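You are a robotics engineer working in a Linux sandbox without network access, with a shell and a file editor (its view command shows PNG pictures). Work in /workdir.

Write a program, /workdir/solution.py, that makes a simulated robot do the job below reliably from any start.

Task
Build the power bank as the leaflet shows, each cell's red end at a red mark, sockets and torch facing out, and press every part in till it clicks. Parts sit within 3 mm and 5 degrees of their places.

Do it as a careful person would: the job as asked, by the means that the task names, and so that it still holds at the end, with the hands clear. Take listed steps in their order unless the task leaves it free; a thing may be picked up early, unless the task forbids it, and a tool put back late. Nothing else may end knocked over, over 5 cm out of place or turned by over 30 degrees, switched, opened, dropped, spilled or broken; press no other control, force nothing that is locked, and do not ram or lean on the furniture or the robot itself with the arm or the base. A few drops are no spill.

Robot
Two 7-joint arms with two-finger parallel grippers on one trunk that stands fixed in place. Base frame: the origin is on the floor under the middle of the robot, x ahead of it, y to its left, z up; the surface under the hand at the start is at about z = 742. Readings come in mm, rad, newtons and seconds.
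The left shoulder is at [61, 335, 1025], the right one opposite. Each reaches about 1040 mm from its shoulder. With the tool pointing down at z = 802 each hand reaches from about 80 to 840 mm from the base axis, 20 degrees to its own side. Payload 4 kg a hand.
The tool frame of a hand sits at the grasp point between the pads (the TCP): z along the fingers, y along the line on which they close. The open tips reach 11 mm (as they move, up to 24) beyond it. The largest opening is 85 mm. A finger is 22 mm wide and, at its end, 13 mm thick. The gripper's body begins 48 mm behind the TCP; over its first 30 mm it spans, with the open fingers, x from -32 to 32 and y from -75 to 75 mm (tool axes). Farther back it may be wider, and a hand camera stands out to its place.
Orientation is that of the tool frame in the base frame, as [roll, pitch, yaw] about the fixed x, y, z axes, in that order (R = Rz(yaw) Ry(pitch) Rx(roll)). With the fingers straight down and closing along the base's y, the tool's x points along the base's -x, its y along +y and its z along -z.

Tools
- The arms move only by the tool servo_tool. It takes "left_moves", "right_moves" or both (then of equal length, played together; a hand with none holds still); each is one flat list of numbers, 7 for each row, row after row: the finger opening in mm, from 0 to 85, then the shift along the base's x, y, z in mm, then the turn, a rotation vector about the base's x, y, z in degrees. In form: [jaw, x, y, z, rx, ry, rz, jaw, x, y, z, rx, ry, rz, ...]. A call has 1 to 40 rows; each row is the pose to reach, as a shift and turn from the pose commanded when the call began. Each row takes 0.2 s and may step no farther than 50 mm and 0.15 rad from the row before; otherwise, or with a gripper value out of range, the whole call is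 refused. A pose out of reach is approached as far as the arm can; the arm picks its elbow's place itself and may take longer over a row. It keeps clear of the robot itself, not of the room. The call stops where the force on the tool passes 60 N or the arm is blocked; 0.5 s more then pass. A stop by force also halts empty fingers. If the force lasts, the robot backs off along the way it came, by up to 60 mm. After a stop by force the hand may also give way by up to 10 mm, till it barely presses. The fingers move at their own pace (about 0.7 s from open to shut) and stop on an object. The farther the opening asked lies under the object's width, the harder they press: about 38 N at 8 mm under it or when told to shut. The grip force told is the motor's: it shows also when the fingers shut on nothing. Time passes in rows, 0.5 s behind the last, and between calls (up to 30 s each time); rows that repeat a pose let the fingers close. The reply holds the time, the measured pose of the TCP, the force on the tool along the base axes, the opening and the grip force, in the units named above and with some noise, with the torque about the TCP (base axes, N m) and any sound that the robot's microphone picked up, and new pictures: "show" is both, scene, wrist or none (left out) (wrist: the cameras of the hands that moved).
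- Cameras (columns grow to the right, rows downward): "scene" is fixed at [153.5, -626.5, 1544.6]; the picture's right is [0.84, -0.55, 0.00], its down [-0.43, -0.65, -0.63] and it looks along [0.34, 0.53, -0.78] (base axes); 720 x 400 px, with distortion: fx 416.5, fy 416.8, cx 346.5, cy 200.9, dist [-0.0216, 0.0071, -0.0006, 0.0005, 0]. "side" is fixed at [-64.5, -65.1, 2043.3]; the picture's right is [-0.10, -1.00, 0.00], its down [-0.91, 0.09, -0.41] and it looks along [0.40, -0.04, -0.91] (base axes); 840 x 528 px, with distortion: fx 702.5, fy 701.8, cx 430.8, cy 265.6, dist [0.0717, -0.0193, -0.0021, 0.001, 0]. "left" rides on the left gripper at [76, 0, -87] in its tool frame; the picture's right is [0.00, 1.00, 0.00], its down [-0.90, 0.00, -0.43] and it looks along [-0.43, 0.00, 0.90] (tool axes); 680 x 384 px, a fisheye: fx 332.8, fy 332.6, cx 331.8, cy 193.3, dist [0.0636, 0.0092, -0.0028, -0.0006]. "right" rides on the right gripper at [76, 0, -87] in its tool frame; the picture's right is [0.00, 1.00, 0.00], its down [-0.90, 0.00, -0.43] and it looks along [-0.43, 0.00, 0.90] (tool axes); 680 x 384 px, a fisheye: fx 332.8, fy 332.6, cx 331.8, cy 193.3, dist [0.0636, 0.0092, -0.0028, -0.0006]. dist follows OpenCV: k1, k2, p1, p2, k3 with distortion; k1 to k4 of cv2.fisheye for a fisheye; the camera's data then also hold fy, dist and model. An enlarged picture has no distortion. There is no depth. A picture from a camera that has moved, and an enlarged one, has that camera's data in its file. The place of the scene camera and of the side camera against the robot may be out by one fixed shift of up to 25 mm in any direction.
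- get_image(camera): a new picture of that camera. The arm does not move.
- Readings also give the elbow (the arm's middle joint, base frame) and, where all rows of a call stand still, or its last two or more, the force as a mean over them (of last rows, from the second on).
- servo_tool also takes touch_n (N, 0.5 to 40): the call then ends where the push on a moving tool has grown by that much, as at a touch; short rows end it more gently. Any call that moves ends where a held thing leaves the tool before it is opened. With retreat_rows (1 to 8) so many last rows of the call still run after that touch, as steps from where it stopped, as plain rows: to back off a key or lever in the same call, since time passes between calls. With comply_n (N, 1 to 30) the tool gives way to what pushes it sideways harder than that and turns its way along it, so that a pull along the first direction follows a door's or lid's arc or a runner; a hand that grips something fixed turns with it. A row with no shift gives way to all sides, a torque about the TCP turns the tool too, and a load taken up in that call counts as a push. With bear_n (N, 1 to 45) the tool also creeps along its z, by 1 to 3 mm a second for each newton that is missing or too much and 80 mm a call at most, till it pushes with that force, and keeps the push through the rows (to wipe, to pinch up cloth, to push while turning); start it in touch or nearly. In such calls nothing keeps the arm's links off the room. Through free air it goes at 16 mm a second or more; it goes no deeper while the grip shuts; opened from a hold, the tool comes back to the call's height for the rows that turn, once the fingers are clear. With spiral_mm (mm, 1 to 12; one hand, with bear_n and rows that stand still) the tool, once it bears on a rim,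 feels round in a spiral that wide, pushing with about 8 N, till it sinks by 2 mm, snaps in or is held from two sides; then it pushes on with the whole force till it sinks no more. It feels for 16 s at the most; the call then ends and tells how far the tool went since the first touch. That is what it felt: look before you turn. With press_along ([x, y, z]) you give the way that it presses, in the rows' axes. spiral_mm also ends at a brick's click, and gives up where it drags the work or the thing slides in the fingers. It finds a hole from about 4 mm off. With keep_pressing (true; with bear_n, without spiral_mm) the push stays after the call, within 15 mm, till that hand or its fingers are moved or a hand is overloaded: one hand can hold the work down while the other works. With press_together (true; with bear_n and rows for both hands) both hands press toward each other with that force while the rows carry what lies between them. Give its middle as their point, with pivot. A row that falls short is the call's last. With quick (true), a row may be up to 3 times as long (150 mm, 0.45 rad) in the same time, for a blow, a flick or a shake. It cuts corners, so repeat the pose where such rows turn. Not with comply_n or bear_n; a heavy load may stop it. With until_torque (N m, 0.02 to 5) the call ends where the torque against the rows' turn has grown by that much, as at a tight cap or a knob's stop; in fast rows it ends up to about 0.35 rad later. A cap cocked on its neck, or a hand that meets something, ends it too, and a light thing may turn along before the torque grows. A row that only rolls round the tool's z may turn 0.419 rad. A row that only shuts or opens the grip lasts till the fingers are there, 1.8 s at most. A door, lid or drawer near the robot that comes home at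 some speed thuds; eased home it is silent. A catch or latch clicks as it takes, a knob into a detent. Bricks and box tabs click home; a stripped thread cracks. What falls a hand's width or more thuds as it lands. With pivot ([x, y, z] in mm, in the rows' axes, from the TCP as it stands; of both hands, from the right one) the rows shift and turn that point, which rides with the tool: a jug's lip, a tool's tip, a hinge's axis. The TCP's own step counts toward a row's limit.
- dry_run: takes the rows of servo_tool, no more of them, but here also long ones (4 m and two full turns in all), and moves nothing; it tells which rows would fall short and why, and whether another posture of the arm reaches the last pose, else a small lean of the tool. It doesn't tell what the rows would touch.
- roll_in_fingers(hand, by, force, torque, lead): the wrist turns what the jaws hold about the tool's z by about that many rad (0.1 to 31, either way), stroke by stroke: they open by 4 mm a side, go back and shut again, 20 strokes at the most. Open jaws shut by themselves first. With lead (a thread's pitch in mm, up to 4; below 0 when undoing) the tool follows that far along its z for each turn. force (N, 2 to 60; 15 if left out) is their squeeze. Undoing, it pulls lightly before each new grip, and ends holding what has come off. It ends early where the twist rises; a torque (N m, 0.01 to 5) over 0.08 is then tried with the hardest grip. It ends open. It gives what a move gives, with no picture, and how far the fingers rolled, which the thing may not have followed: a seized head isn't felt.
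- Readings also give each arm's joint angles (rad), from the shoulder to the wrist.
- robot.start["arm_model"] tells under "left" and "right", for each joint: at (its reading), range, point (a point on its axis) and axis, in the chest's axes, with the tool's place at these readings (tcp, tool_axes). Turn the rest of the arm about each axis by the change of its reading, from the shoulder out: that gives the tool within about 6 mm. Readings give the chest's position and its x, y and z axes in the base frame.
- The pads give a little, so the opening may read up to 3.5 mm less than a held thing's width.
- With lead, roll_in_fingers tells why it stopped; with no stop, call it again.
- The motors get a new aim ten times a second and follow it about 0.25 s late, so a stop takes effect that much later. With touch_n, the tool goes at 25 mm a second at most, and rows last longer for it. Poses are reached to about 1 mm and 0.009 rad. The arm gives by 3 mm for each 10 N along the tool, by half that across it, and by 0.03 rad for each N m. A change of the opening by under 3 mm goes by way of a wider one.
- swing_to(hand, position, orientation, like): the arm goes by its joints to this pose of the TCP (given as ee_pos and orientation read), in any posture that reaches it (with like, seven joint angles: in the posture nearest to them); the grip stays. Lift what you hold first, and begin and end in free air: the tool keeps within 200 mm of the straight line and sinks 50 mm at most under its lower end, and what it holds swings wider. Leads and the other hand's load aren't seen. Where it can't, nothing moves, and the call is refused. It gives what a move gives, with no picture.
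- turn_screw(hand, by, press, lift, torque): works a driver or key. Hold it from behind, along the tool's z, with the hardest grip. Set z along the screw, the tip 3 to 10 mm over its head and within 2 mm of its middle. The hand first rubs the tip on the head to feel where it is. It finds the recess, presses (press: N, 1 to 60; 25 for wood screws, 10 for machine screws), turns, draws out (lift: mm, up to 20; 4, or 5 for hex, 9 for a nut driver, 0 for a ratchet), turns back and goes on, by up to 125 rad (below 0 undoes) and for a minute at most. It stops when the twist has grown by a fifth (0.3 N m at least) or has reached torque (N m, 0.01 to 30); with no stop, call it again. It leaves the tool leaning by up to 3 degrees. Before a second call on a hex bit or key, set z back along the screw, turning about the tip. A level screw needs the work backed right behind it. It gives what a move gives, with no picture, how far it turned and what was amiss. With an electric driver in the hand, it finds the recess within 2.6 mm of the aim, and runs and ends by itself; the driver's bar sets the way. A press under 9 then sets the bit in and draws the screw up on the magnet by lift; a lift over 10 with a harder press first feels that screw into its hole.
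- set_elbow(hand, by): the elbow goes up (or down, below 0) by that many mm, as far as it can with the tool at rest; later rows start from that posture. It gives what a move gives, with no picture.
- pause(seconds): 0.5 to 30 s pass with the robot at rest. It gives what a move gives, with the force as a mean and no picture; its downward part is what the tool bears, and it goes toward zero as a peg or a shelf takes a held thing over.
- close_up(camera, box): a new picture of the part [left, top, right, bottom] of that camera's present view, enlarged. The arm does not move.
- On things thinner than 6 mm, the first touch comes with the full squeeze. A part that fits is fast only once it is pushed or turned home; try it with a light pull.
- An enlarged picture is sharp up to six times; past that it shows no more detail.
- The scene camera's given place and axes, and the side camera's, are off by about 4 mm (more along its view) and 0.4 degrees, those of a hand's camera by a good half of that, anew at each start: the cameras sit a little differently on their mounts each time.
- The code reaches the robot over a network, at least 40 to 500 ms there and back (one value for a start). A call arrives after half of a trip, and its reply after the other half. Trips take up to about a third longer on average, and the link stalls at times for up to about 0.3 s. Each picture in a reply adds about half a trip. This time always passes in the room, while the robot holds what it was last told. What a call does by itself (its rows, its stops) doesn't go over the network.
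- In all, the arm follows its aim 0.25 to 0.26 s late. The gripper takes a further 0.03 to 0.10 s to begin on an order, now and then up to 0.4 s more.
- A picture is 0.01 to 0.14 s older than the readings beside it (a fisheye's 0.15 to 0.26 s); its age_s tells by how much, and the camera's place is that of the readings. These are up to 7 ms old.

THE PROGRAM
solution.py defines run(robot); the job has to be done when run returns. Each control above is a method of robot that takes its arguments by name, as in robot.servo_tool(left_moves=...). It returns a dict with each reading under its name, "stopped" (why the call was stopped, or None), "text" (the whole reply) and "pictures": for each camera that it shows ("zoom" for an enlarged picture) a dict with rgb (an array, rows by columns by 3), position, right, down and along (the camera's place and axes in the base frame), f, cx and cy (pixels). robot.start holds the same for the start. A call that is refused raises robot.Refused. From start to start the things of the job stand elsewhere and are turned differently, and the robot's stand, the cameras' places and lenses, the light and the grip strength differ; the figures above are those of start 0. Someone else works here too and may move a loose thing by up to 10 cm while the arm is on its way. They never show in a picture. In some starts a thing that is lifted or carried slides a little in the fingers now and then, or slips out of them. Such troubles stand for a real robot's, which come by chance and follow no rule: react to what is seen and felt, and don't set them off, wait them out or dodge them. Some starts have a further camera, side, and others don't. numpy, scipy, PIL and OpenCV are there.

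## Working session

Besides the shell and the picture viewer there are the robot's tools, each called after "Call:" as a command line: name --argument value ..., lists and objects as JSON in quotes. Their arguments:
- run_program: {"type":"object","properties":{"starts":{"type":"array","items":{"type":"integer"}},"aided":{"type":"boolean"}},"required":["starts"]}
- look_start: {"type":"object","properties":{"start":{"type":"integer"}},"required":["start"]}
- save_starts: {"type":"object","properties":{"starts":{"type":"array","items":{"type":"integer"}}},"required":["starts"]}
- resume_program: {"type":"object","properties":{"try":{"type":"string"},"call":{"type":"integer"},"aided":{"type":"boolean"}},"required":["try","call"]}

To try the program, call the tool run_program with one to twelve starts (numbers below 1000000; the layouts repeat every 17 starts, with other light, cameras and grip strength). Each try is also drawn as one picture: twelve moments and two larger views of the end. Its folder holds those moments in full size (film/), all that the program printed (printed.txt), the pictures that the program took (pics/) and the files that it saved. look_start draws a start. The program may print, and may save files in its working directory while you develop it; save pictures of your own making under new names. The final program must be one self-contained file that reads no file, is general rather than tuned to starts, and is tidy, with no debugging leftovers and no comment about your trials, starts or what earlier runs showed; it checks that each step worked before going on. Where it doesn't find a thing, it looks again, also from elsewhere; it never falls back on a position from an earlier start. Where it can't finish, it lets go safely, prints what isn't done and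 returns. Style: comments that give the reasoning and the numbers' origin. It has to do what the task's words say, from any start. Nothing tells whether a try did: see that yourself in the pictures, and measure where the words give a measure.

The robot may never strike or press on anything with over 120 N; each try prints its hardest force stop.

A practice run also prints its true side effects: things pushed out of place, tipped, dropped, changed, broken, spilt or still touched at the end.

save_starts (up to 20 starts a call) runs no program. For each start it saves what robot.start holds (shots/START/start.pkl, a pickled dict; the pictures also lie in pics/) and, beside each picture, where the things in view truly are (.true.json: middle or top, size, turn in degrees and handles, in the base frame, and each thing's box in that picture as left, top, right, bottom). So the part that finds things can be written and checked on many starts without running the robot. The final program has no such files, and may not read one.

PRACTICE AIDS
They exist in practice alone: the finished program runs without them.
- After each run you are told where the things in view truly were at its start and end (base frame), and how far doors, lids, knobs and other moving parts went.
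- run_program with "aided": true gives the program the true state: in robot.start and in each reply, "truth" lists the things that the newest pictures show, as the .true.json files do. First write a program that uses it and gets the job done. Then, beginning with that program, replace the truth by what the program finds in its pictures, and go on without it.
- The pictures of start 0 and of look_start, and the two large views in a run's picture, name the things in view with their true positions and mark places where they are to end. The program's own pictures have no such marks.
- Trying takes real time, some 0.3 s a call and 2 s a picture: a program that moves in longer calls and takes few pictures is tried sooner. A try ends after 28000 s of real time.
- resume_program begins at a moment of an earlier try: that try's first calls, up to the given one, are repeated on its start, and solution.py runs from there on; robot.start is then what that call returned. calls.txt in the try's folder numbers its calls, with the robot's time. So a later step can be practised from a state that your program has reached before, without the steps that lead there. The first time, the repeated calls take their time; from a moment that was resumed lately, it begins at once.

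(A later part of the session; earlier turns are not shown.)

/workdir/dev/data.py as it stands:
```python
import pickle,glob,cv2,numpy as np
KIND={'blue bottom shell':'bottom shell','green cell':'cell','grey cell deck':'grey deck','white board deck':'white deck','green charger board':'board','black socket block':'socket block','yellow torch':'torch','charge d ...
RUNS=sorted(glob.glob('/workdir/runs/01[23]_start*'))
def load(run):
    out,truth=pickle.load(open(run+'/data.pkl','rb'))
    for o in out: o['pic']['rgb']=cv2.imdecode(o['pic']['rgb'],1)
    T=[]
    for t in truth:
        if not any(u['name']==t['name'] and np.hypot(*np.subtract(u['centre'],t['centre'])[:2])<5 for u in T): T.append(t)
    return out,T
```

```bash
cd /workdir && cat src/60_table*
```

```text
# ---------------------------------------------------------------- the table
# The leaflet's steps: each part with its seat in the bottom shell's frame.
BAYS = [(x, y) for x in (-35.5, 35.5) for y in (-11, 11)]
STEPS = ([('cell', (x, y, 2.7)) for x, y in BAYS] + [('grey deck', (0, 0, 12))]
         + [('cell', (x, y, 24.8)) for x, y in BAYS]
         + [('white deck', (0, 0, 34)), ('board', (0, 0, 48)), ('socket block', (-59, 0, 48)),
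            ('torch', (60, 0, 48)), ('display', (18, 0, 53)), ('top shell', (0, 0, 48)),
            ('button', (-30, 0, 64))])
DECKS = ('grey deck', 'white deck', 'top shell')
# Large parts come first in a search: the white deck bears pictures of small ones.
KINDS = sorted(dict(STEPS), key=lambda kind: -np.prod(bounds(SHAPES[kind])[1][:2]))
LEVEL = 742.0  # about the mat's top, as the task states it
STACK = np.array([74, 26])  # half the power bank's length and width
CROSS_WALL = 17  # height of the wall across the bottom shell's middle
CLUTTER = 28  # height of the highest loose part, the grey deck
MATCH = 0.42  # a part in its place matches by about 0.9, one that is 10 mm off by under 0.4


class Thing:
    """A loose part."""

    def __init__(self, kind, T):
        self.kind, self.pose = kind, T
        self.tried = []  # the grasps that did not work on it

    @property
    def body(self):
        return SHAPES[self.kind], self.pose

    @property
    def surface(self):
        return apply(self.pose, surface_of(self.kind))

    def near(self, other):
        """Whether it may be in the way of fingers at the other."""
        return norm(self.surface[::7, None] - other.surface[::7], axis=-1).min() < 25


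@functools.cache
def surface_of(kind):
    points, colours = top_view(SHAPES[kind], 1.5)
    return points[colours != 'none']


def upright(kind, T, up=(0, 0, 1), ahead=(1, 0, 0)):
    """Of the poses in which a round part looks the same, the one with its z
    nearest to up (a cell) or its x nearest to ahead (the button)."""
    if kind == 'cell':
        y, z = np.dot(up, T[:3, 1:3])
        return T @ turned((0, 0, bounds(SHAPES[kind])[1][2] / 2), (np.degrees(np.arctan2(-y, z)), 0, 0))
    if kind == 'button':
        x, y = np.dot(ahead, T[:3, :2])
        return T @ flat(0, 0, 0, np.degrees(np.arctan2(y, x)))
    return T


def freedom(kind, askew):
    """How far a lying part may be from a guess: flat on the table (a cell also
    on the tray's ribs), or askew on other things."""
    if askew:
        return 8, 8, 8, 0.01 if kind == 'cell' else 10, 10, 12
    return (6, 6, 4, 0.01, 5, 10) if kind == 'cell' else (6, 6, 1.2, 0.7, 0.7, 10)


class Table:
    """What is known of the table: its height, the mat, the loose parts and the
    power bank as far as it is built."""

    def __init__(self):
        self.level = LEVEL
        self.x, self.y = np.meshgrid(np.arange(150, 800, 4.0), np.arange(-600, 600, 4.0))
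        self.mat = np.zeros(self.x.shape, bool)
        self.back = self.left = 800.0  # x of the mat's far edge, y of its left one
        self.loose = []
        self.built, self.todo = [], list(STEPS)
        self.stack, self.base = SHAPES['bottom shell'], None  # the power bank's shape and pose

    def of_kind(self, kind):
        return [thing for thing in self.loose if thing.kind == kind]

    def missing(self, kind):
        return sum(k == kind for k, _ in self.todo) > len(self.of_kind(kind))

    def add_to_stack(self, kind, seat):
        """Notes that a part is in. Under a deck only the outer walls still show."""
        part = [(colour, low + seat, high + seat, rod) for colour, low, high, rod in SHAPES[kind]]
        self.stack = part + [(colour, low, high, rod) for colour, low, high, rod in self.stack
                             if kind not in DECKS or max(high[1], -low[1]) > 25 or high[2] > seat[2] + 12]
        self.todo.remove((kind, seat))
        self.built.append((kind, seat))

    def sits(self, kind, T, seat, within):
        """Whether a part at that pose lies on the seat, the right way round."""
        off = inverse(self.base @ pose(seat)) @ upright(kind, T, ahead=self.base[:3, 0])
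        return norm(off[:3, 3] * (1, 1, 0.5)) < within and abs(yaw_of(off)) < 1.5 * within

    # ------------------------------------------------------------ room

    @property
    def height(self):
        return bounds(self.stack)[1][2]

    def beside(self, points):
        """How far the points are from the power bank, seen from above."""
        return norm(np.maximum(abs(apply(inverse(self.base), points)[..., :2]) - STACK, 0), axis=-1)

    def obstacles(self, but=None):
        """Points on the tops of all things but one, and on the power bank's walls."""
        points, colours = top_view(self.stack, 3)
        tops = points[colours != 'none']
        walls = tops[(abs(tops[:, :2]) > STACK - 4).any(1)]
        return np.vstack([apply(self.base, np.vstack([tops, *(walls * (1, 1, k / 6) for k in range(1, 6))]))]
                         + [thing.surface for thing in self.loose if thing is not but])

    @property
    def apron(self):
        """How far from the power bank the way up to its top begins."""
        return 11 + 0.4 * max(0, self.height - CLUTTER)

    def skyline(self, points):
        """The height above which those points are clear of everything."""
        if self.base is None:
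            return self.level + CLUTTER
        return self.level + np.interp(self.beside(points), (10, self.apron), (max(self.height, CLUTTER), CLUTTER))

    def intrusion(self, T):
        """By how many mm the hand may reach into the leaflet, which stands
        just behind the mat and leans back by 30 degrees."""
        hand = apply(T, [(x, side * y, z) for side in (-1, 1) for x, y, z in
                         ((102, 25, -80), (32, 75, -48), (-32, 75, -48), (12, 40, 20), (-12, 40, 20))])
        return max(0, (hand[:, 0] - self.back - 0.55 * (hand[:, 2] - self.level)).max())

    def crowding(self, kind, yaw):
        """A map of how little room on the free mat that part would have, with the fingers beside it."""
        taken = ~self.mat | (self.beside(np.dstack([self.x, self.y, 0 * self.x])) < 20)
        cells = np.rint((self.obstacles()[:, :2] - (self.x[0, 0], self.y[0, 0])) / 4).astype(int)
        taken[tuple(np.clip(cells[:, ::-1], 0, np.array(taken.shape) - 1).T)] = True
        u, v = np.meshgrid(*[np.arange(-112, 113, 4)] * 2)
        outside = (abs(apply(flat(0, 0, 0, -yaw), np.dstack([u, v, 0 * u]))) - bounds(SHAPES[kind])[1])[..., :2].max(-1)
        return cv2.filter2D(taken.astype(np.float32), -1, (outside < 24) + 5.0 * (outside < 6))

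    def free_spots(self, kind, T):
        """(cost, pose) of places near that pose where a part can be laid down."""
        spots = []
        for turn in range(-60, 61, 30):
            yaw = yaw_of(T) + turn
            cost = np.hypot(self.x - T[0, 3], self.y - T[1, 3]) + abs(turn) / 2 + 10 * self.crowding(kind, yaw)
            cost, x, y = (a[::4, ::4].ravel() for a in (cost, self.x, self.y))
            spots += [(cost[i], flat(x[i], y[i], self.level, yaw)) for i in np.argsort(cost)[:20]]
        return spots

    def on_mat(self, point):
        return self.mat.flat[np.hypot(self.x - point[0], self.y - point[1]).argmin()]

    # ------------------------------------------------------------ seeing

    def bodies(self, near, but=None):
        """The known things within 150 mm of a pose."""
        known = [(self.stack, self.base)] + [thing.body for thing in self.loose if thing is not but]
        return [(solids, T) for solids, T in known if norm((T - near)[:2, 3]) < 150]

    def fit_part(self, kind, guess, picture, askew, but=None):
        """Fits a lying part to a picture, first as it is guessed and, if that
        is poor and it may be askew, from tilted guesses. Gives pose and match."""
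        solids, reaches = SHAPES[kind], (7, 4, 2, 1.2)
        T, match = fit(solids, guess, [picture], freedom(kind, False), reaches)
        if askew and match < 0.75:
            tilts = [(0, 0, 0), (0, 18, 0), (0, -18, 0)] + [(18, 0, 0), (-18, 0, 0)] * (kind != 'cell')
            other = max((fit(solids, guess @ turned(surface_of(kind).mean(0), tilt), [picture], freedom(kind, True),
                             reaches, self.bodies(guess, but)) for tilt in tilts), key=lambda result: result[1])
            if other[1] > match + 0.1:
                T, match = other
        return self.resting(kind, T, picture.eye), match

    def resting(self, kind, T, eye):
        """The pose moved along the line of sight, if need be, out of the
        table, whose bare top is 2 mm under the mat's."""
        T = upright(kind, T)
        sight = eye - T[:3, 3]
        return pose(sight / sight[2] * max(0, self.level - 2.5 - T[2, 3])) @ T

    def measure(self, thing, picture, earlier=None):
        """Fits a thing's pose to a picture; an earlier one from elsewhere gives
        its height. A thing that is not there any more is forgotten."""
        T, match = self.fit_part(thing.kind, thing.pose, picture, askew=True, but=thing)
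        if match < MATCH:
            self.loose.remove(thing)
            raise Trouble(f'the {thing.kind} is not where it was')
        if earlier:
            askew = T[2, 3] > self.level + 3 or tilt_of(T) > 4
            T = fit(SHAPES[thing.kind], T, [picture, earlier], freedom(thing.kind, askew),
                    around=self.bodies(T, but=thing) if askew else ())[0]
        thing.pose = self.resting(thing.kind, T, picture.eye)

    def measure_stack(self, arm, guess, spread, flips=(0,)):
        """Fits the power bank's pose to a close-up. False if it is not near the guess."""
        picture = arm.look(apply(guess, corners(self.stack)), margin=12)
        T, match = max((fit(self.stack, guess @ flat(0, 0, 0, flip), [picture], spread, (7, 4, 2, 1.2))
                        for flip in flips), key=lambda result: result[1])
        if match > MATCH:
            self.base = flat(*T[:2, 3], self.level, yaw_of(T))
        return match > MATCH

    def track_stack(self, arm):
        return self.measure_stack(arm, self.base, (6, 6, 0.3, 0.05, 0.05, 5))

    def survey(self, arm):
        """The hand camera's whole view, and the area of the table that it shows well."""
        picture = arm.look()
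        mat = (seen_from_above(picture, 'mat', self.x, self.y, self.level)[0] > 0.5).astype(np.uint8)
        self.mat |= cv2.morphologyEx(mat, cv2.MORPH_OPEN, np.ones((9, 9))) > 0  # not the leaflet's red prints
        if self.mat.any():
            self.back, self.left = self.x[self.mat].max(), self.y[self.mat].max()
        x, y, half = picture.eye - (0, 0, self.level)
        return picture, (max(x - half, 170), max(y - half, -560), min(x + half, self.back + 70), min(y + half, 560))

    def spot_stack(self, arm, depth=1):
        """Looks for the power bank in all that the hand camera sees. depth: how unsure the level is."""
        picture, area = self.survey(arm)
        return any(self.measure_stack(arm, guess, (6, 6, depth, 0.1, 0.1, 10), flips=(0, 180))
                   for _, guess in candidates(self.stack, picture, self.level, area, least=0.3)[:3]
                   if picture.shows(self.stack, guess))

    def novelty(self, picture, kind, T):
        """0..1: how much better a part there explains the picture than the known things alone."""
        if any(norm((thing.pose - T)[:3, 3]) < 9 for thing in self.of_kind(kind)):
            return 0
        known, points = self.bodies(T), apply(T, surface_of(kind))
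        return picture.agreement([(SHAPES[kind], T)] + known, points) - picture.agreement(known, points)

    def add_parts(self, arm, kind, picture, area, askew):
        """Adds missing parts of a kind from a survey picture; each is tested on a close-up."""
        solids, misses = SHAPES[kind], 0
        heights = np.arange(0, max(self.height, CLUTTER), 10) if askew else [0]
        guesses = [(score * max(self.novelty(picture, kind, T), 0) ** 0.5, T) for height in heights
                   for score, T in candidates(solids, picture, self.level + height, area, 0.25 if askew else 0.5)
                   if picture.shows(solids, T)]
        for score, guess in sorted(guesses, key=lambda guess: -guess[0]):
            if not self.missing(kind) or misses == 2 + 2 * askew:
                break
            if self.novelty(picture, kind, guess) > 0.15:
                close = arm.look(apply(guess, corners(solids)), margin=14)
                T, match = max((self.fit_part(kind, guess @ flat(0, 0, 0, flip), close, askew) for flip in (0, 180)),
                               key=lambda result: result[1])
                if match > MATCH and self.novelty(close, kind, T) > 0.15:
                    self.loose.append(Thing(kind, T))
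                else:
                    misses += 1

    def scan(self, arm, fallen=None):
        """Brings the list of loose parts up to date with what the hand camera
        sees. A part of the fallen kind is also looked for on top of other things."""
        picture, area = self.survey(arm)
        for thing in list(self.loose):
            if ((area[:2] < thing.pose[:2, 3]).all() and (thing.pose[:2, 3] < area[2:]).all()
                    and picture.shows(*thing.body, around=[(self.stack, self.base)])
                    and picture.likeness(*thing.body) < 0.25):
                self.loose.remove(thing)
        for kind in KINDS:
            if self.missing(kind):
                self.add_parts(arm, kind, picture, area, askew=kind == fallen)
```

```bash
cd /workdir && cat src/70_grasps*; head -c 14000 src/80_job*
```

```text
# ---------------------------------------------------------------- handling
# at:     x of the spot where it is gripped and pressed; the board's is its coil.
# half:   half the size of what is gripped, along x and y.
# tips:   how high the fingertips come on its side. They pass a cell's equator
#         and stay above the white deck's 3 mm brackets.
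# top:    height of the spot on which shut fingers press it home.
# turn:   0 if the fingers close along the part's y, 90 if along its x.
# forces: tried one after the other till it clicks, in N.
Handling = collections.namedtuple('Handling', 'at half tips top turn forces')
HANDLING = {
    'cell': Handling(0, (32.5, 9.15), 5, 18.3, 0, (9, 15, 22)),
    'grey deck': Handling(0, (74, 25.5), 8, 27, 0, (9, 15, 22)),
    'white deck': Handling(0, (73.5, 25.4), 4, 14, 0, (9, 15, 22)),
    'board': Handling(-16, (7.8, 7.8), 3.5, 11, 0, (7, 11, 16)),
    'socket block': Handling(0, (8.9, 14.9), 4.5, 11, 90, (4, 7, 11)),
    'torch': Handling(0, (8, 11.9), 4.5, 12, 90, (4, 7, 11)),
    'display': Handling(0, (15.9, 10.4), 3, 10, 0, (4, 7, 11)),
    'top shell': Handling(-10, (74, 25.5), 5, 16, 0, (9, 15, 22)),
    'button': Handling(0, (7.25, 7.25), 2.5, 8, 0, (11, 16, 22)),
}

# How a part is gripped. turn: of the closing line, from the part's y. shift: along
# the pads. gap: to each open finger. lean: about the closing line. roll: about a
# cell's axis. skew: a turn of the open hand, which the part follows as it closes.
# interim: it only gets the part out of a tight spot; it is put down and gripped anew.
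Grasp = collections.namedtuple('Grasp', 'effort turn shift gap lean roll skew interim')


@functools.cache
def grasps_of(kind):
    """All ways to grip a part, the plainest first."""
    how, grasps = HANDLING[kind], []
    for turn in range(0, 360, 30 if kind == 'button' else 180 if kind in DECKS else 90):
        length = how.half[1 if turn % 180 else 0]
        shifts = np.linspace(-1, 1, 7 if length > 30 else 5) * min(0.75 * length, 36)
        rolls = (0, -8, 8, -15, 15) if kind == 'cell' and not turn % 180 else (0,)
        skews = (0, -15, 15, -30, 30) if kind in ('board', 'socket block', 'torch', 'display') else (0,)
        for shift, gap, lean, roll, skew in itertools.product(
                shifts, (6, 3), (0, -5, 5, -10, 10, -16, 16, -25, 25, -35, 35), rolls, skews):
            interim = (turn % 180 != how.turn and kind != 'button') or abs(lean) > 16 or abs(shift) > 0.5 * length
            effort = (6 * abs(shift) / length + 0.4 * (6 - gap) + 0.3 * np.hypot(lean, roll)
                      + 0.6 * abs(skew) + 15 * interim)
            grasps.append(Grasp(effort, turn, shift, gap, lean, roll, skew, interim))
    return sorted(grasps)


def width_of(kind, turn):
    """The part's extent along a closing line."""
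    across = abs(np.sin(np.radians(turn))), abs(np.cos(np.radians(turn)))
    return 2 * (HANDLING[kind].half[0] if kind == 'button' else np.dot(across, HANDLING[kind].half))


def opening_for(kind, grasp):
    return min(width_of(kind, grasp.turn + grasp.skew) + 2 * grasp.gap, 85)


def holding(kind, grasp):
    """The tool's pose in the part's frame."""
    how = HANDLING[kind]
    tips = how.tips + 9 * abs(np.sin(np.radians(grasp.lean)))  # a leaning pad dips a corner
    hold = flat(how.at, 0, tips, grasp.turn + grasp.skew) @ DOWN @ pose((grasp.shift, 0, 0), (0, grasp.lean, 0))
    return turned((0, 0, how.top / 2), (grasp.roll, 0, 0)) @ backed(hold, fingertip(width_of(kind, grasp.turn)))


def overlap(tool, opening, points):
    """How deep the points reach into the room that the hand needs on its way
    in, with 2 mm to spare: for pads, three links, body and camera."""
    x, y, z = apply(inverse(tool), points).T
    tip, jaw = fingertip(opening - 8), opening / 2
    return 2 + max(np.minimum(np.minimum(long - abs(x - middle), wide - abs(y)), end - z).max(initial=-2)
                   for middle, long, wide, end in ((0, 11, jaw + 13, tip), (0, 15, jaw + 19, tip - 14),
                                                   (0, 20, jaw + 27, tip - 34), (0, 20, 70, -36),
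                                                   (0, 32, 75, -48), (67, 35, 25, -72)))


# ---------------------------------------------------------------- the job
ATTEMPTS = 12  # for each part


class Job:
    def __init__(self, robot):
        self.arms = [Arm(robot, 'right'), Arm(robot, 'left')]
        self.arm = self.arms[0]  # the one at work; the other waits
        self.table = Table()
        self.unheard = 0  # parts that sit right although no click was heard

    @property
    def fastened(self):
        """How many parts have clicked in and not sprung out again."""
        return self.unheard + sum(arm.snaps - arm.pops for arm in self.arms)

    def use(self, arm):
        if arm is not self.arm:
            self.arm.park()
            self.arm = arm

    def too_low(self, T):
        """By how much a tool pose is too low for travel. The empty hand keeps 35 mm
        of room; a load only 9 mm, as it should not fall far if it is lost."""
        arm = self.arm
        lowest = np.array([(x, y * (arm.jaw / 2 + 13), 24) for x in (-11, 11) for y in (-1, 1)])
        if arm.load:
            ends = corners(SHAPES[arm.load[0]])
            lowest = np.vstack([lowest, *(apply(arm.load[1], ends * (share, 1, 1)) for share in (0, 0.5, 1))])
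        points = apply(T, lowest)
        return max(0, (self.table.skyline(points) + (9 if arm.load else 35) - points[:, 2]).max())

    def travel(self, goal):
        """Goes to the goal over everything."""
        arm = self.arm
        over = [raised(T, self.too_low(T)) for T in (arm.aim, goal) if self.too_low(T) > 3]
        arm.go(*over, goal, intrusion=self.table.intrusion, too_low=self.too_low)
        arm.tidy()

    # ------------------------------------------------------------ looking

    def overviews(self, arm, x=450):
        """Moves the arm along its half of the table, from the middle outward.
        From 240 mm up the camera sees the table's whole depth."""
        self.use(arm)
        arm.jaw = 85
        for y in -arm.sign * np.array([40, 170, 300, 430]):
            y = min(y, self.table.left + 80)  # the wall is 300 mm beyond the mat
            self.travel(flat(x, y, self.table.level + 240, 90 * arm.sign) @ DOWN)
            yield

    def search(self):
        """Shows the hand cameras the whole table, three times and each time from elsewhere."""
        arms = sorted(self.arms, key=lambda arm: arm is not self.arm)
        for sweep, x in enumerate((450, 390, 520)):
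            for arm in arms:
                for _ in self.overviews(arm, x):
                    yield sweep

    def find_stack(self, depth=1):
        if not any(self.table.spot_stack(self.arm, depth) for _ in self.search()):
            raise Failure('the bottom shell is not to be seen')

    def find(self, kind):
        for sweep in self.search():
            self.table.scan(self.arm, fallen=kind if sweep else None)
            if self.table.of_kind(kind):
                return
        raise Failure(f'no {kind} is to be seen')

    def feel_level(self):
        """Measures the table's height by a light touch on the bottom shell's cross wall."""
        arm, table = self.arm, self.table
        touch = min((table.base @ flat(0, 0, CROSS_WALL + fingertip(0), turn) @ DOWN for turn in (90, 270)), key=arm.strain)
        arm.jaw = 0
        self.travel(raised(touch, 25))
        felt = arm.feel(raised(touch, -15), force=2, pace=1.2)
        error = arm.tool[2, 3] - touch[2, 3]
        arm.go(raised(arm.aim, 40))
        if not felt:
            raise Trouble('the bottom shell was not felt')
        table.level += error
        table.base = raised(table.base, error)

    def calibrate(self, arm):
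        """A hand camera sits a few mm off its stated place. Close-ups of the bottom
        shell from all round, from two heights and from both sides tell by how much."""
        table, views = self.table, []
        self.use(arm)
        arm.jaw = 85
        centre = apply(table.base, (0, 0, 8))
        bearing = np.degrees(np.arctan2(*(centre - arm.shoulder)[1::-1]))
        for height, roll, aside in ((250, 90, 0), (190, 60, 55), (190, 130, -55), (190, 180, 0),
                                    (190, 230, 55), (190, 300, -55), (250, 270, 0)):
            view = flat(*centre, bearing + roll) @ DOWN @ pose((0.22 * height - 76, aside, 87 - height))
            self.travel(arm.eased(view, centre))
            picture = arm.look(apply(table.base, corners(table.stack)), margin=14)
            if fit(table.stack, table.base, [picture], (6, 6, 4, 0.3, 0.3, 3), (7, 4, 2, 1.2))[1] < MATCH:
                raise Trouble('the bottom shell is not where it was')
            views.append((arm.tool, picture))
        mount = arm.mount
        base, match = arm.calibrate(table.stack, table.base, views)
        if match < MATCH:
            arm.mount = mount
            raise Trouble('the views of the bottom shell disagree')
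        table.base = base

    def prepare(self):
        """Calibrates both hands and takes stock of the table."""
        for arm in self.arms:
            arm.wake()
        for arm in self.arms:
            for attempt in range(5):
                try:
                    if attempt or self.table.base is None:
                        self.table.level = LEVEL
                        self.find_stack(depth=4)
                        self.feel_level()
                    self.calibrate(arm)
                    break
                except Trouble as trouble:
                    print('Again, as', trouble)
            else:
                raise Failure(f'the {arm.side} camera could not be calibrated')
            for _ in self.overviews(arm):
                self.table.scan(arm)

    # ------------------------------------------------------------ picking

    def plan(self, things, arms, seat):
        """The plainest grasp that has room for the hand and is comfortable for an arm,
        both where the part lies and at its seat. Gives thing, arm and grasp."""
        table, least, best = self.table, np.inf, None
        for thing in things:
            kind, points = thing.kind, table.obstacles(but=thing)
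            points = points[norm(points - thing.pose[:3, 3], axis=1) < 70 + 1.5 * (points[:, 2] - table.level)]
            floor = np.mgrid[-60:61:5, -60:61:5, :1].reshape(3, -1).T + (*thing.pose[:2, 3], table.level - 4)
            points = np.vstack([points, floor])
            for grasp in grasps_of(kind):
                if grasp.effort >= least:
                    break
                pick = thing.pose @ holding(kind, grasp)
                place = table.base @ pose(seat) @ holding(kind, grasp._replace(roll=0, skew=0))
                cost = grasp.effort + 0.2 * table.intrusion(pick) + max(0, tilt_of(pick @ DOWN) - 30)
                cost += place[:3, 0] @ (thing.pose - table.base)[:3, 3] > 0  # it would be carried across the stack
                cost += sum(5 + 3 * (grasp.turn == old.turn) + 3 * (abs(grasp.shift) == abs(old.shift))
                            for old in thing.tried if (grasp.turn - old.turn) % 180 == 0)
                depth = overlap(pick, opening_for(kind, grasp), points) if cost < least else 0
                cost += 2 * depth + 15 * max(0, depth - 1.5)
                for arm in arms if cost < least else ():
                    strain = arm.strain(pick) + 0.2 * arm.strain(backed(pick, 70)) + 2 * (arm is not self.arm)
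                    strain += 0 if grasp.interim or kind == 'button' else arm.strain(place)
                    if cost + strain < least:
                        least, best = cost + strain, (thing, arm, grasp)
        return best

    def pick(self, kind, seat):
        """Takes up a part of that kind. Gives the grasp."""
        table = self.table
        if not table.of_kind(kind):
            self.find(kind)
        in_the_way = [thing for thing in table.of_kind(kind) if table.beside(thing.surface).min() == 0]
        thing, arm, grasp = self.plan(in_the_way or table.of_kind(kind), self.arms, seat)
        self.use(arm)

        # The first look is from right above, and takes in the neighbours too.
        arm.jaw = max(opening_for(kind, grasp), 60)
        view = backed(arm.plumb(thing.pose @ holding(kind, grasp)), 90)
        view = min((view @ pose((-back, 0, 0)) for back in (50, 25, 0)), key=arm.strain)
        self.travel(arm.eased(view, thing.pose[:3, 3]))
        first = arm.look(thing.surface, margin=25)
        table.measure(thing, first)
        for other in table.loose:
            if other is not thing and other.near(thing):
                T, match = table.fit_part(other.kind, other.pose, first, askew=False)
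                other.pose = T if match > MATCH else other.pose

        # The second is from just short of the grasp.
        thing, arm, grasp = self.plan([thing], [arm], seat)
        thing.tried.append(grasp)
        hold = holding(kind, grasp)
        arm.jaw = opening_for(kind, grasp)
        self.travel(backed(thing.pose @ hold, 75))
        if arm.feel(backed(thing.pose @ hold, 28), force=5, pace=5):
            raise Trouble(f'the hand met something above the {kind}')
        arm.settle(arm.aim, within=1.2)
        table.measure(thing, arm.look(thing.surface), first)

        goal = thing.pose @ hold
        arm.settle(backed(goal, 28), within=1)
        arm.feel(goal, force=4, pace=3)
        if apply(inverse(goal), arm.tool[:3, 3])[2] < -2.5:
            raise Trouble(f'the fingers met something beside the {kind}')
        arm.grip(0)
        if not -3 < arm.read('opening') - width_of(kind, grasp.turn) < 1.5:
            arm.grip(opening_for(kind, grasp))
            raise Trouble(f'the fingers did not close on the {kind}')

        # The pads centre and square the part; the rest is as it lay.
        shift = apply(inverse(arm.tool), thing.pose[:3, 3]) - inverse(hold)[:3, 3]
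        load = upright(kind, pose(shift * (1, 0, 1)) @ inverse(holding(kind, grasp._replace(skew=0))), (0, 0, -1))
        arm.load, arm.width = (kind, load), float(arm.read('opening'))
        table.loose.remove(thing)
        arm.go(backed(arm.aim, 12 + 2 * abs(grasp.lean)))
        return grasp

    def set_aside(self):
        """Lays the load down on the free mat nearby."""
        arm, table = self.arm, self.table
        kind, load = arm.load
        goals = [(cost, T @ inverse(load)) for cost, T in table.free_spots(kind, arm.tool @ load)]
        goal = cheapest((cost + 5 * (arm.strain(T) + table.intrusion(T)), T) for cost, T in goals)
        self.travel(raised(goal, 32))
        arm.feel(raised(goal, -8), force=3, pace=2.5)
        table.loose.append(Thing(kind, upright(kind, arm.tool @ load)))
        self.let_go()

    def let_go(self):
        arm = self.arm
        arm.load = None
        arm.grip(min(arm.width + 7, 85))
        arm.go(backed(arm.aim, 25))

    # ------------------------------------------------------------ placing

    def check_load(self):
        """Measures how the part lies in the fingers now."""
        arm = self.arm
        kind, load = arm.load
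        solids = SHAPES[kind]
        picture = arm.look(apply(arm.tool @ load, corners(solids)))
        # The pads leave it free to slide along them and to pivot between them.
        axes = abs(load[:3, :3].T)
        spread = np.r_[axes @ (3, 0.5, 2), axes @ (0.3, 4, 1)]
        T, match = fit(solids, arm.tool @ load, [picture], spread)
        if match < 0.5:
            for x, z, pivot in ((-5, 0, 0), (5, 0, 0), (0, 4, 0), (0, 0, -12), (0, 0, 12)):
                slid = fit(solids, arm.tool @ pose((x, 0, z)) @ turned((0, 0, 20), (0, pivot, 0)) @ load, [picture], spread)
                T, match = slid if slid[1] > match + 0.15 else (T, match)
        if match < 0.15:
            raise Trouble(f'the {kind} has moved in the fingers')
        arm.load = kind, upright(kind, inverse(arm.tool) @ T, (0, 0, -1), load[:3, 0])

    def check_both(self):
        if not self.table.track_stack(self.arm):
            raise Trouble('the power bank is not where it was')
        self.check_load()

    def seatings(self, seat):
        """The tool poses that put the load on its seat."""
        kind, load = self.arm.load
        turns = range(0, 360, 30) if kind == 'button' else [0]
        return [self.table.base @ flat(*seat, turn) @ inverse(load) for turn in turns]

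    def seated(self, seat):
        return min(self.seatings(seat), key=lambda T: self.arm.strain(T) + 0.002 * norm(turn_of(T @ inverse(self.arm.aim))))

    def carry(self, seat):
        """Brings the load beside the power bank, where it does not hide it, and measures both."""
        arm, table = self.arm, self.table
        aside, views = STACK[1] + table.apron + arm.width / 2 + 15, []
        # The camera sees best what lies about 40 mm along the tool's x.
        for goal, offset in itertools.product(self.seatings(seat), ((40, aside, 0), (40, -aside, 0), (aside, 0, 0))):
            view = pose(table.base[:3, 3] - arm.plumb(goal)[:3, :3] @ offset - goal[:3, 3]) @ goal
            view = arm.eased(raised(view, self.too_low(view)), view[:3, 3])
            view = raised(view, self.too_low(view))
            way = view @ inverse(arm.aim)
            views.append((view[2, 3] + arm.strain(view) + arm.strain(goal) + table.intrusion(view) + 0.02 * norm(turn_of(way))
                          + 0.1 * norm((view - arm.aim)[:3, 3]) + 8 * (not table.on_mat(view[:3, 3])), view))
        self.travel(cheapest(views))
        self.check_both()

    def press(self, goal, forces):
        """Pushes toward the goal, harder each time. True once a click is heard."""
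        before = self.fastened
        for force in forces:
            self.arm.feel(raised(goal, -4 - force / 2), force, pace=0.8)
            if self.fastened > before:
                return True
        return False

    def place(self, seat):
        """Sets the load on its seat. Large parts are pressed in while they are held;
        the fingers would hinder or drag the others, which are let go just above."""
        arm, kind = self.arm, self.arm.lo
```

```bash
cd /workdir && tail -c +14001 src/80_job*
```

```text
ad[0]
        self.travel(raised(self.seated(seat), 22))
        if kind not in DECKS:
            self.check_both()  # seen side by side, the camera's errors cancel
        goal = self.seated(seat)
        over = raised(goal, 16 if kind == 'cell' else 9)
        if arm.feel(over, force=5, pace=4):
            raise Trouble(f'something is in the way of the {kind}')
        arm.settle(over, within=0.7)
        if kind in DECKS or kind == 'board':
            arm.feel(raised(goal, 5), force=3, pace=1.5)
            arm.settle(raised(goal, 5), within=0.5)
            if (self.fastened <= len(self.table.built) and not self.press(goal, HANDLING[kind].forces)
                    and arm.tool[2, 3] > goal[2, 3] + 1.5):
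                raise Trouble(f'the {kind} does not go in')
        elif kind == 'cell':
            arm.feel(goal, force=3, pace=1.5)
        else:
            arm.feel(raised(goal, 2), force=2, pace=1.2)
            arm.settle(raised(goal, 2), within=0.35)
        self.let_go()

    def press_home(self, kind, seat):
        """Presses on a part with shut fingers. Gives how far above its seat it ends."""
        arm, how = self.arm, HANDLING[kind]
        spot = self.table.base @ pose(np.add(seat, (how.at, 0, how.top + fingertip(0))))
        goal = min((spot @ flat(0, 0, 0, how.turn + turn) @ DOWN for turn in (0, 180)),
                   key=lambda T: arm.strain(T) + 0.1 * norm(turn_of(T @ inverse(arm.aim))))
        goal = arm.eased(goal, apply(goal, (0, 0, fingertip(0))))
        arm.jaw = 0
        over = raised(goal, 14)
        self.travel(over)
        arm.settle(over, within=1)
        self.press(goal, how.forces)
        left = arm.tool[2, 3] - goal[2, 3]
        arm.go(raised(arm.aim, 12))
        return left

    def mend(self, count):
        """If a part was heard to spring out, presses those that lie open again, till that many are fast."""
        for kind, seat in self.table.built[::-1]:
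            if self.fastened >= count or not any(arm.pops for arm in self.arms):
                break
            self.press_home(kind, seat)
            if kind in DECKS:
                break

    def secure(self, kind, seat):
        """Presses a part in till it clicks, and looks whether it sits right."""
        arm, table = self.arm, self.table
        left = self.press_home(kind, seat) if self.fastened <= len(table.built) else 0
        if kind not in DECKS:
            self.mend(len(table.built) + 1)
        arm.jaw = 60
        view = raised(arm.aim @ pose((-20, 0, 0)), 60)
        arm.go(arm.eased(view, view[:3, 3]))
        if self.fastened <= len(table.built):
            # Without a click, sight and touch must both say that it is home.
            guess = table.base @ pose(seat)
            T, match = fit(SHAPES[kind], guess, [arm.look(apply(guess, corners(SHAPES[kind])))],
                           (3, 3, 0.5, 0.3, 0.5, 5), around=[(table.stack, table.base)])
            if left > 0.5 or match < MATCH or not table.sits(kind, T, seat, within=2):
                raise Trouble(f'the {kind} has not clicked in')
            print(f'The {kind} sits right, but no click was heard.')
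            self.unheard += len(table.built) + 1 - self.fastened
        table.add_to_stack(kind, seat)
        if not table.track_stack(arm):
            raise Trouble(f'the power bank does not look right with the {kind}')

    # ------------------------------------------------------------ the whole

    def recover(self, kind):
        """After trouble: empties the hand and takes stock again, from above the
        place of the trouble and then, if need be, from two sides of the power bank."""
        arm, table = self.arm, self.table
        place = arm.aim[:2, 3]
        if arm.load:
            self.set_aside()
        arm.go(backed(arm.aim, 25))
        arm.go(raised(arm.aim, self.too_low(arm.aim)))
        arm.jaw, seen = 85, False
        for roll in (arm.unfold(arm.aim)[5], 90, 270):
            view = arm.fold([*place, table.level + 190, 0, 0, np.clip(roll, 50, 310)])
            self.travel(arm.eased(view, view[:3, 3]))
            seen = table.track_stack(arm) or table.spot_stack(arm) or seen
            table.scan(arm, fallen=kind)
            if seen and not table.missing(kind):
                return
            place = (place + 2 * table.base[:2, 3]) / 3
        if not seen and not table.missing(kind):  # else the part may lie on it
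            self.find_stack()

    def install(self, attempt):
        """Puts the next part in."""
        table = self.table
        kind, seat = table.todo[0]
        self.mend(len(table.built))
        if kind == 'cell' and attempt % 2:
            # A cell that has come to lie in a free bay cannot be gripped, but it can be pressed in.
            for thing, (_, bay) in itertools.product(table.of_kind(kind), table.todo):
                if bay[2] == seat[2] and table.sits(kind, thing.pose, bay, within=3.5):
                    table.loose.remove(thing)
                    return self.secure(kind, bay)
        if self.pick(kind, seat).interim:
            return self.set_aside()
        self.carry(seat)
        self.place(seat)
        self.secure(kind, seat)

    def build(self):
        """Works through the leaflet. A step that goes wrong is begun anew after a fresh look."""
        table, upset = self.table, False
        while table.todo:
            kind, count = table.todo[0][0], len(table.todo)
            for attempt in range(ATTEMPTS):
                try:
                    if upset:
                        self.recover(kind)
                    upset = False
                    self.install(attempt)
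                except Trouble as trouble:
                    print('Again, as', trouble)
                    upset = True
                if len(table.todo) < count:
                    break
            else:
                raise Failure(f'the {kind} could not be put in')

    def withdraw(self):
        """Leaves the hands empty and clear of the table."""
        for _ in range(3):
            try:
                if self.arm.load:
                    self.set_aside()
                return self.arm.park()
            except Trouble as trouble:
                print('Again, as', trouble)


def run(robot):
    job = Job(robot)
    try:
        job.prepare()
        job.build()
        print('The power bank is built.')
    except (Trouble, Failure) as cause:
        print(f'Stopped, as {cause}. Not put in:', ', '.join(kind for kind, _ in job.table.todo))
    job.withdraw()
```

```bash
cd /workdir && cat dev/hooks.py dev/drops.py dev/show.py dev/lib.py dev/sub.py; ls runs | tail -30; ls; ls shots | head -50
```

```text
# ======== development only
import pickle as _pk, time as _tm, traceback as _tb
np.set_printoptions(precision=2, suppress=True, linewidth=200)
_L = open('trace.txt', 'w'); _FITS = []; _S = dict(n=0, clock=0, pics=0, job=None)
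def _log(*a):
    _L.write(f"[{_S['n']} {_S['clock']:.0f}] " + ' '.join(str(x) for x in a) + '\n'); _L.flush()
def _p(T): return f"{T[:3,3]} y{yaw_of(T):.1f} t{np.degrees(np.arccos(np.clip(abs(T[2,2]),0,1))):.1f}"
def _name(solids):
    return next((k for k, v in SHAPES.items() if v is solids), 'stack')
class _Rec:
    def __init__(s, robot):
        s._r = robot; s.start = robot.start; s.Refused = robot.Refused; s.log = []
    def __getattr__(s, n):
        f = getattr(s._r, n)
        def call(**k):
            r = f(**k); _S['n'] += 1; _S['clock'] = r.get('clock', _S['clock'])
            for p in (r.get('pictures') or {}).values(): p['call'] = _S['n']
            if r.get('truth'): _S['truth'] = r['truth']
            s.log.append((n, k, {a: b for a, b in r.items() if a not in ('pictures', 'text')}))
            if r.get('heard'): _log('   HEARD', r['heard'])
            if r.get('stopped') and 'as much as was asked' not in r['stopped']: _log('   STOPPED', r['stopped'])
            return r
        return call
_fit = fit
def fit(solids, guess, pictures, spread, *a, **k):
    T, m = _fit(solids, guess, pictures, spread, *a, **k); d = inverse(guess) @ T
    _log('   fit', _name(solids), f'm{m:.2f}', _p(T), 'd', d[:3, 3], turn_of(d), 'pic', [p.data.get('call') for p in pictures])
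    _FITS.append(dict(name=_name(solids), solids=solids, guess=guess, T=T, m=m, spread=spread, around=k.get('around', ()), pics=[({a: b for a, b in p.data.items() if a != 'rgb'}, p.place, p.hidden_by, p.gain) for p in pictures]))
    return T, m
def _wrap(cls, name, before=None, after=None):
    f = getattr(cls, name, None)
    if f is None: return
    def g(self, *a, **k):
        if before: before(self, *a, **k)
        try: r = f(self, *a, **k)
        except Trouble as e:
            if not getattr(e, 'told', 0): _log('TROUBLE in', name, e); e.told = 1
            raise
        if after: after(self, r, *a, **k)
        return r
    setattr(cls, name, g)
_wrap(Job, 'install', lambda s, attempt: _log('=====', *s.table.todo[0], 'try', attempt, 'fast', s.fastened, len(s.table.built)))
for _n in 'pick carry place secure recover set_aside find find_stack press_home let_go nudge'.split():
    _wrap(Job, _n, lambda s, *a, _n=_n, **k: _log(_n), (lambda s, r, *a, **k: _log('  left', r)) if _n == 'press_home' else None)
_wrap(Job, 'plan', after=lambda s, g, *a, **k: _log('  plan', g[1].side, np.array(g[2], float).round(1), _p(g[0].pose), 'ov', round(overlap(g[0].pose @ holding(g[0].kind, g[2]), opening_for(g[0].kind, g[2]), s.table.obstacles(g[0])), 1), 'tool', g[1].unfold(g[0].pose @ holding(g[0].kind, g[2]))[3:].round()))
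_wrap(Job, 'feel_level', after=lambda s, r: _log('level', s.table.level))
_wrap(Job, 'prepare', after=lambda s, r: _log('stock', s.table.back, [(t.kind, *t.pose[:3, 3].round().astype(int).tolist()) for t in s.table.loose]))
_wrap(Arm, 'calibrate', after=lambda s, r, *a: _log('mount', s.side, s.mount[:3, 3], _p(r[0]), f'{r[1]:.2f}'))
_wrap(Arm, 'feel', after=lambda s, r, goal, force, pace: _log('   feel', force, 'touch' if r else 'free', 'tool-goal', (s.tool - goal)[:3, 3], 'z', round(s.tool[2, 3], 2), 'F', s.read('force')))
_wrap(Arm, 'settle', lambda s, *a, **k: _S.update(n0=_S['n']), lambda s, r, goal, within: _log('   settle', within, 'n', _S['n'] - _S['n0'], (s.tool - goal)[:3, 3], turn_of(s.tool @ inverse(goal))))
_wrap(Arm, 'grip', after=lambda s, r, jaw: _log('   grip', round(jaw), s.read('opening'), 'F', s.read('force')))
_wrap(Arm, 'go', after=lambda s, r, *a, **k: (norm((s.tool - s.aim)[:3, 3]) > 3 or abs(s.joints[6]) > 165 or norm(s.read('force')) > 5) and _log('   go', s.side, (s.tool - s.aim)[:3, 3], s.joints.round(), 'F', s.read('force')))
_wrap(Arm, 'tidy', lambda s: _S.update(q=s.joints, n1=_S['n'], e=s.read('elbow')), lambda s, r: _S['n'] > _S['n1'] and _log('   tidy', _S['n'] - _S['n1'], _S['q'].round(), s.joints.round(), _S['e'].round()))
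_wrap(Job, 'check_both', after=lambda s, r: _log('  seated', _p(s.seated(s.table.todo[0][1])), 'load', _p(s.arm.load[1])))
def _truth():
    return [(t['name'], *map(int, t['centre']), t['tilt']) for t in _S.get('truth', []) if t['tilt'] > 3 or t['centre'][2] > 759]
_wrap(Table, 'scan', lambda s, *a, **k: _S.update(old=list(s.loose)), lambda s, r, *a, **k: _log('  scan -', [t.kind for t in _S['old'] if t not in s.loose], '+', [(t.kind, _p(t.pose)) for t in s.loose if t not in _S['old']]))
_run = run
def run(robot):
    robot = _Rec(robot); t0 = _tm.time(); c0 = _tm.process_time()
    try: _run(robot)
    except Exception:
        _log(_tb.format_exc()); print(_tb.format_exc()[-600:])
    finally:
        _log('real', round(_tm.time() - t0), 'cpu', round(_tm.process_time() - c0)); _pk.dump((robot.log, _FITS), open('log.pkl', 'wb'))


# forced drops, to practise the recovery
import zlib as _z
_D = dict(armed=False, n=0)
def _arm_drop(s, seat, chance):
    _D['armed'] = _D['on'] and _D['rng'].random() < chance * (2 if s.arm.load[0] not in ('cell',) + DECKS else 1)
_wrap(Job, 'carry', lambda s, seat: _arm_drop(s, seat, .14))
_wrap(Job, 'place', lambda s, seat: _arm_drop(s, seat, .08))
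_call = Arm.call
def _dcall(s, control, **k):
    if 'rng' not in _D:
        seed = _z.crc32(s.robot.start['pictures']['scene']['rgb'].tobytes()) % 9973; _D['rng'] = np.random.default_rng(seed); _D['on'] = _D['rng'].random() < DROP_SHARE; _log('drops', _D['on'])
    key = f'{s.side}_moves'
    if control == 'servo_tool' and _D['armed'] and s.load and len(k[key]) > 7 * 8:
        _D['armed'] = False; rows = np.reshape(k[key], (-1, 7)); i = _D['rng'].integers(3, len(rows) - 2)
        rows = np.vstack([rows, rows[-1:], rows[-1:], rows[-1:], rows[-1:]])[:min(i + 7, 40)]; rows[i:i + 2, 0] = min(s.width + 14, 85)
        _log('DROP', s.load[0], 'row', i, 'at', (s.aim[:3, 3] + rows[min(i + 1, len(rows) - 1), 1:4]).round()); k[key] = rows.ravel().tolist()
        _call(s, control, **k); _call(s, control, **{key: [0.] * 14}); s.reply['stopped'] = 'dropped'; return
    _call(s, control, **k)
Arm.call = _dcall
DROP_SHARE = 0.5
"""show.py run call [call...] : overlays of the fits that used these pictures"""
import sys;sys.path[:0]=['/workdir/dev']
from lib import *
@functools.cache
def picfile(run,call):
    log=pickle.load(open(run+'/log.pkl','rb'))[0];k=sum(n in('get_image','close_up') for n,_,_ in log[:call])
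    return sorted([f for f in glob.glob(f'{run}/pics/*.png') if '/000_' not in f],key=lambda f:int(os.path.basename(f).split('_')[0]))[k-1]
def getfit(run,f,i=0):
    d,place,hid,gain=f['pics'][i];d=dict(d);d['rgb']=cv2.imread(picfile(run,d['call']))[...,::-1].copy()
    hid=[(SHAPES[f['name']] if f['name'] in SHAPES and len(s)==len(SHAPES[f['name']]) and s[0][0]!='hand' else s,T) for s,T in hid]
    return Picture(d,place,hid,gain)
def fits(run): return pickle.load(open(run+'/log.pkl','rb'))[1]
if __name__=='__main__':
    ims=[]
    for a in sys.argv[1:]:
        if not a[0].isdigit() or '_' in a: run=glob.glob('/workdir/runs/'+a)[0];F=fits(run);continue
        c,_,j=a.partition('.');c=int(c);fs=[f for f in F if f['pics'][0][0]['call']==c]
        if not fs: ims.append(cv2.imread(picfile(run,c))[...,::-1]);continue
        f=fs[int(j)] if j else max(fs,key=lambda f:f['m']);p=getfit(run,f);s=SHAPES.get(f['name'],f['solids'])
        im=overlay(p,[(s,f['T']),*f['around']]);cv2.putText(im,f"{a} {f['name']} {f['m']:.2f}",(5,22),0,.7,(255,255,255),2);ims.append(im)
    mont(ims,min(len(ims),3 if len(ims)>4 else 2),size=680 if len(ims)<=2 else 520 if len(ims)<=4 else 450)
import sys,glob,os
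sys.path[:0]=['/workdir/dev']
from data import *
np.set_printoptions(precision=2,suppress=True,linewidth=170)
for _f in sorted(glob.glob('/workdir/src/*.py')): exec(compile(open(_f).read(),_f,'exec'))
def truepose(t):
    k=KIND[t['name']]
    return k,flat(t['centre'][0],t['centre'][1],t['centre'][2]-9.2 if k=='cell' else t['foot_top_z'][0],t['yaw'])
X0=np.array([[0,-.902,-.431,75.75],[1,0,0,0],[0,-.431,.902,-87.1],[0,0,0,1]]);X0[:3,:3]=Rotation.from_matrix(X0[:3,:3]).as_matrix()
def pic(o,mount=X0):
    p=Picture(o['pic'],o['tool']@mount,[(gripper(o['jaw']),o['tool'])],1);p.tool=o['tool'];return p
def overlay(p,bodies,reach=1.2,scale=1):
    im=np.ascontiguousarray(p.data['rgb'].copy());im=cv2.resize(im,None,fx=scale,fy=scale)
    P,A,F,C=p.edges(*bodies[0],reach,bodies[1:])
    for u,f,c in zip((p.project(P)+.5)*scale-.5,F,C):
        col=(0,255,0) if c>.3 and abs(f)<.3 else (255,255,0) if c>.3 and abs(f)<.6 else (255,0,255) if c>.3 else (0,255,255)
        cv2.circle(im,(int(u[0]*8),int(u[1]*8)),12,col,-1,cv2.LINE_AA,3)
    return im
def mont(ims,cols,out='tmp/a.png',size=None):
    if size: ims=[cv2.resize(i,(size,int(size*i.shape[0]/i.shape[1])),interpolation=cv2.INTER_AREA) for i in ims]
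    h=max(i.shape[0] for i in ims);w=max(i.shape[1] for i in ims)
    im=np.zeros((h*((len(ims)+cols-1)//cols),w*cols,3),np.uint8)
    for k,i in enumerate(ims): im[h*(k//cols):h*(k//cols)+i.shape[0],w*(k%cols):w*(k%cols)+i.shape[1]]=i
    cv2.imwrite(out,im[...,::-1])
def sub(f,*pairs):
    s=open(f).read()
    for a,b in pairs:
        assert a in s,a
        s=s.replace(a,b)
    open(f,'w').write(s)
def between(f,a,b,new):
    s=open(f).read();i=s.index(a);j=s.index(b,i) if b else len(s)
    open(f,'w').write(s[:i]+new+s[j:])
017_start127
017_start128
017_start129
017_start130
017_start131
017_start132
018_start105
018_start128
018_start132
018_start133
018_start134
018_start135
018_start136
018_start137
018_start138
018_start139
018_start140
018_start141
019_start142
019_start143
019_start144
019_start145
019_start146
019_start147
019_start148
019_start149
019_start150
019_start151
019_start152
019_start153
__pycache__
data
dev
pics
runs
shots
solution.py
src
start0
tmp
0
1
10
11
12
13
14
15
16
2
3
4
5
6
7
8
9
```

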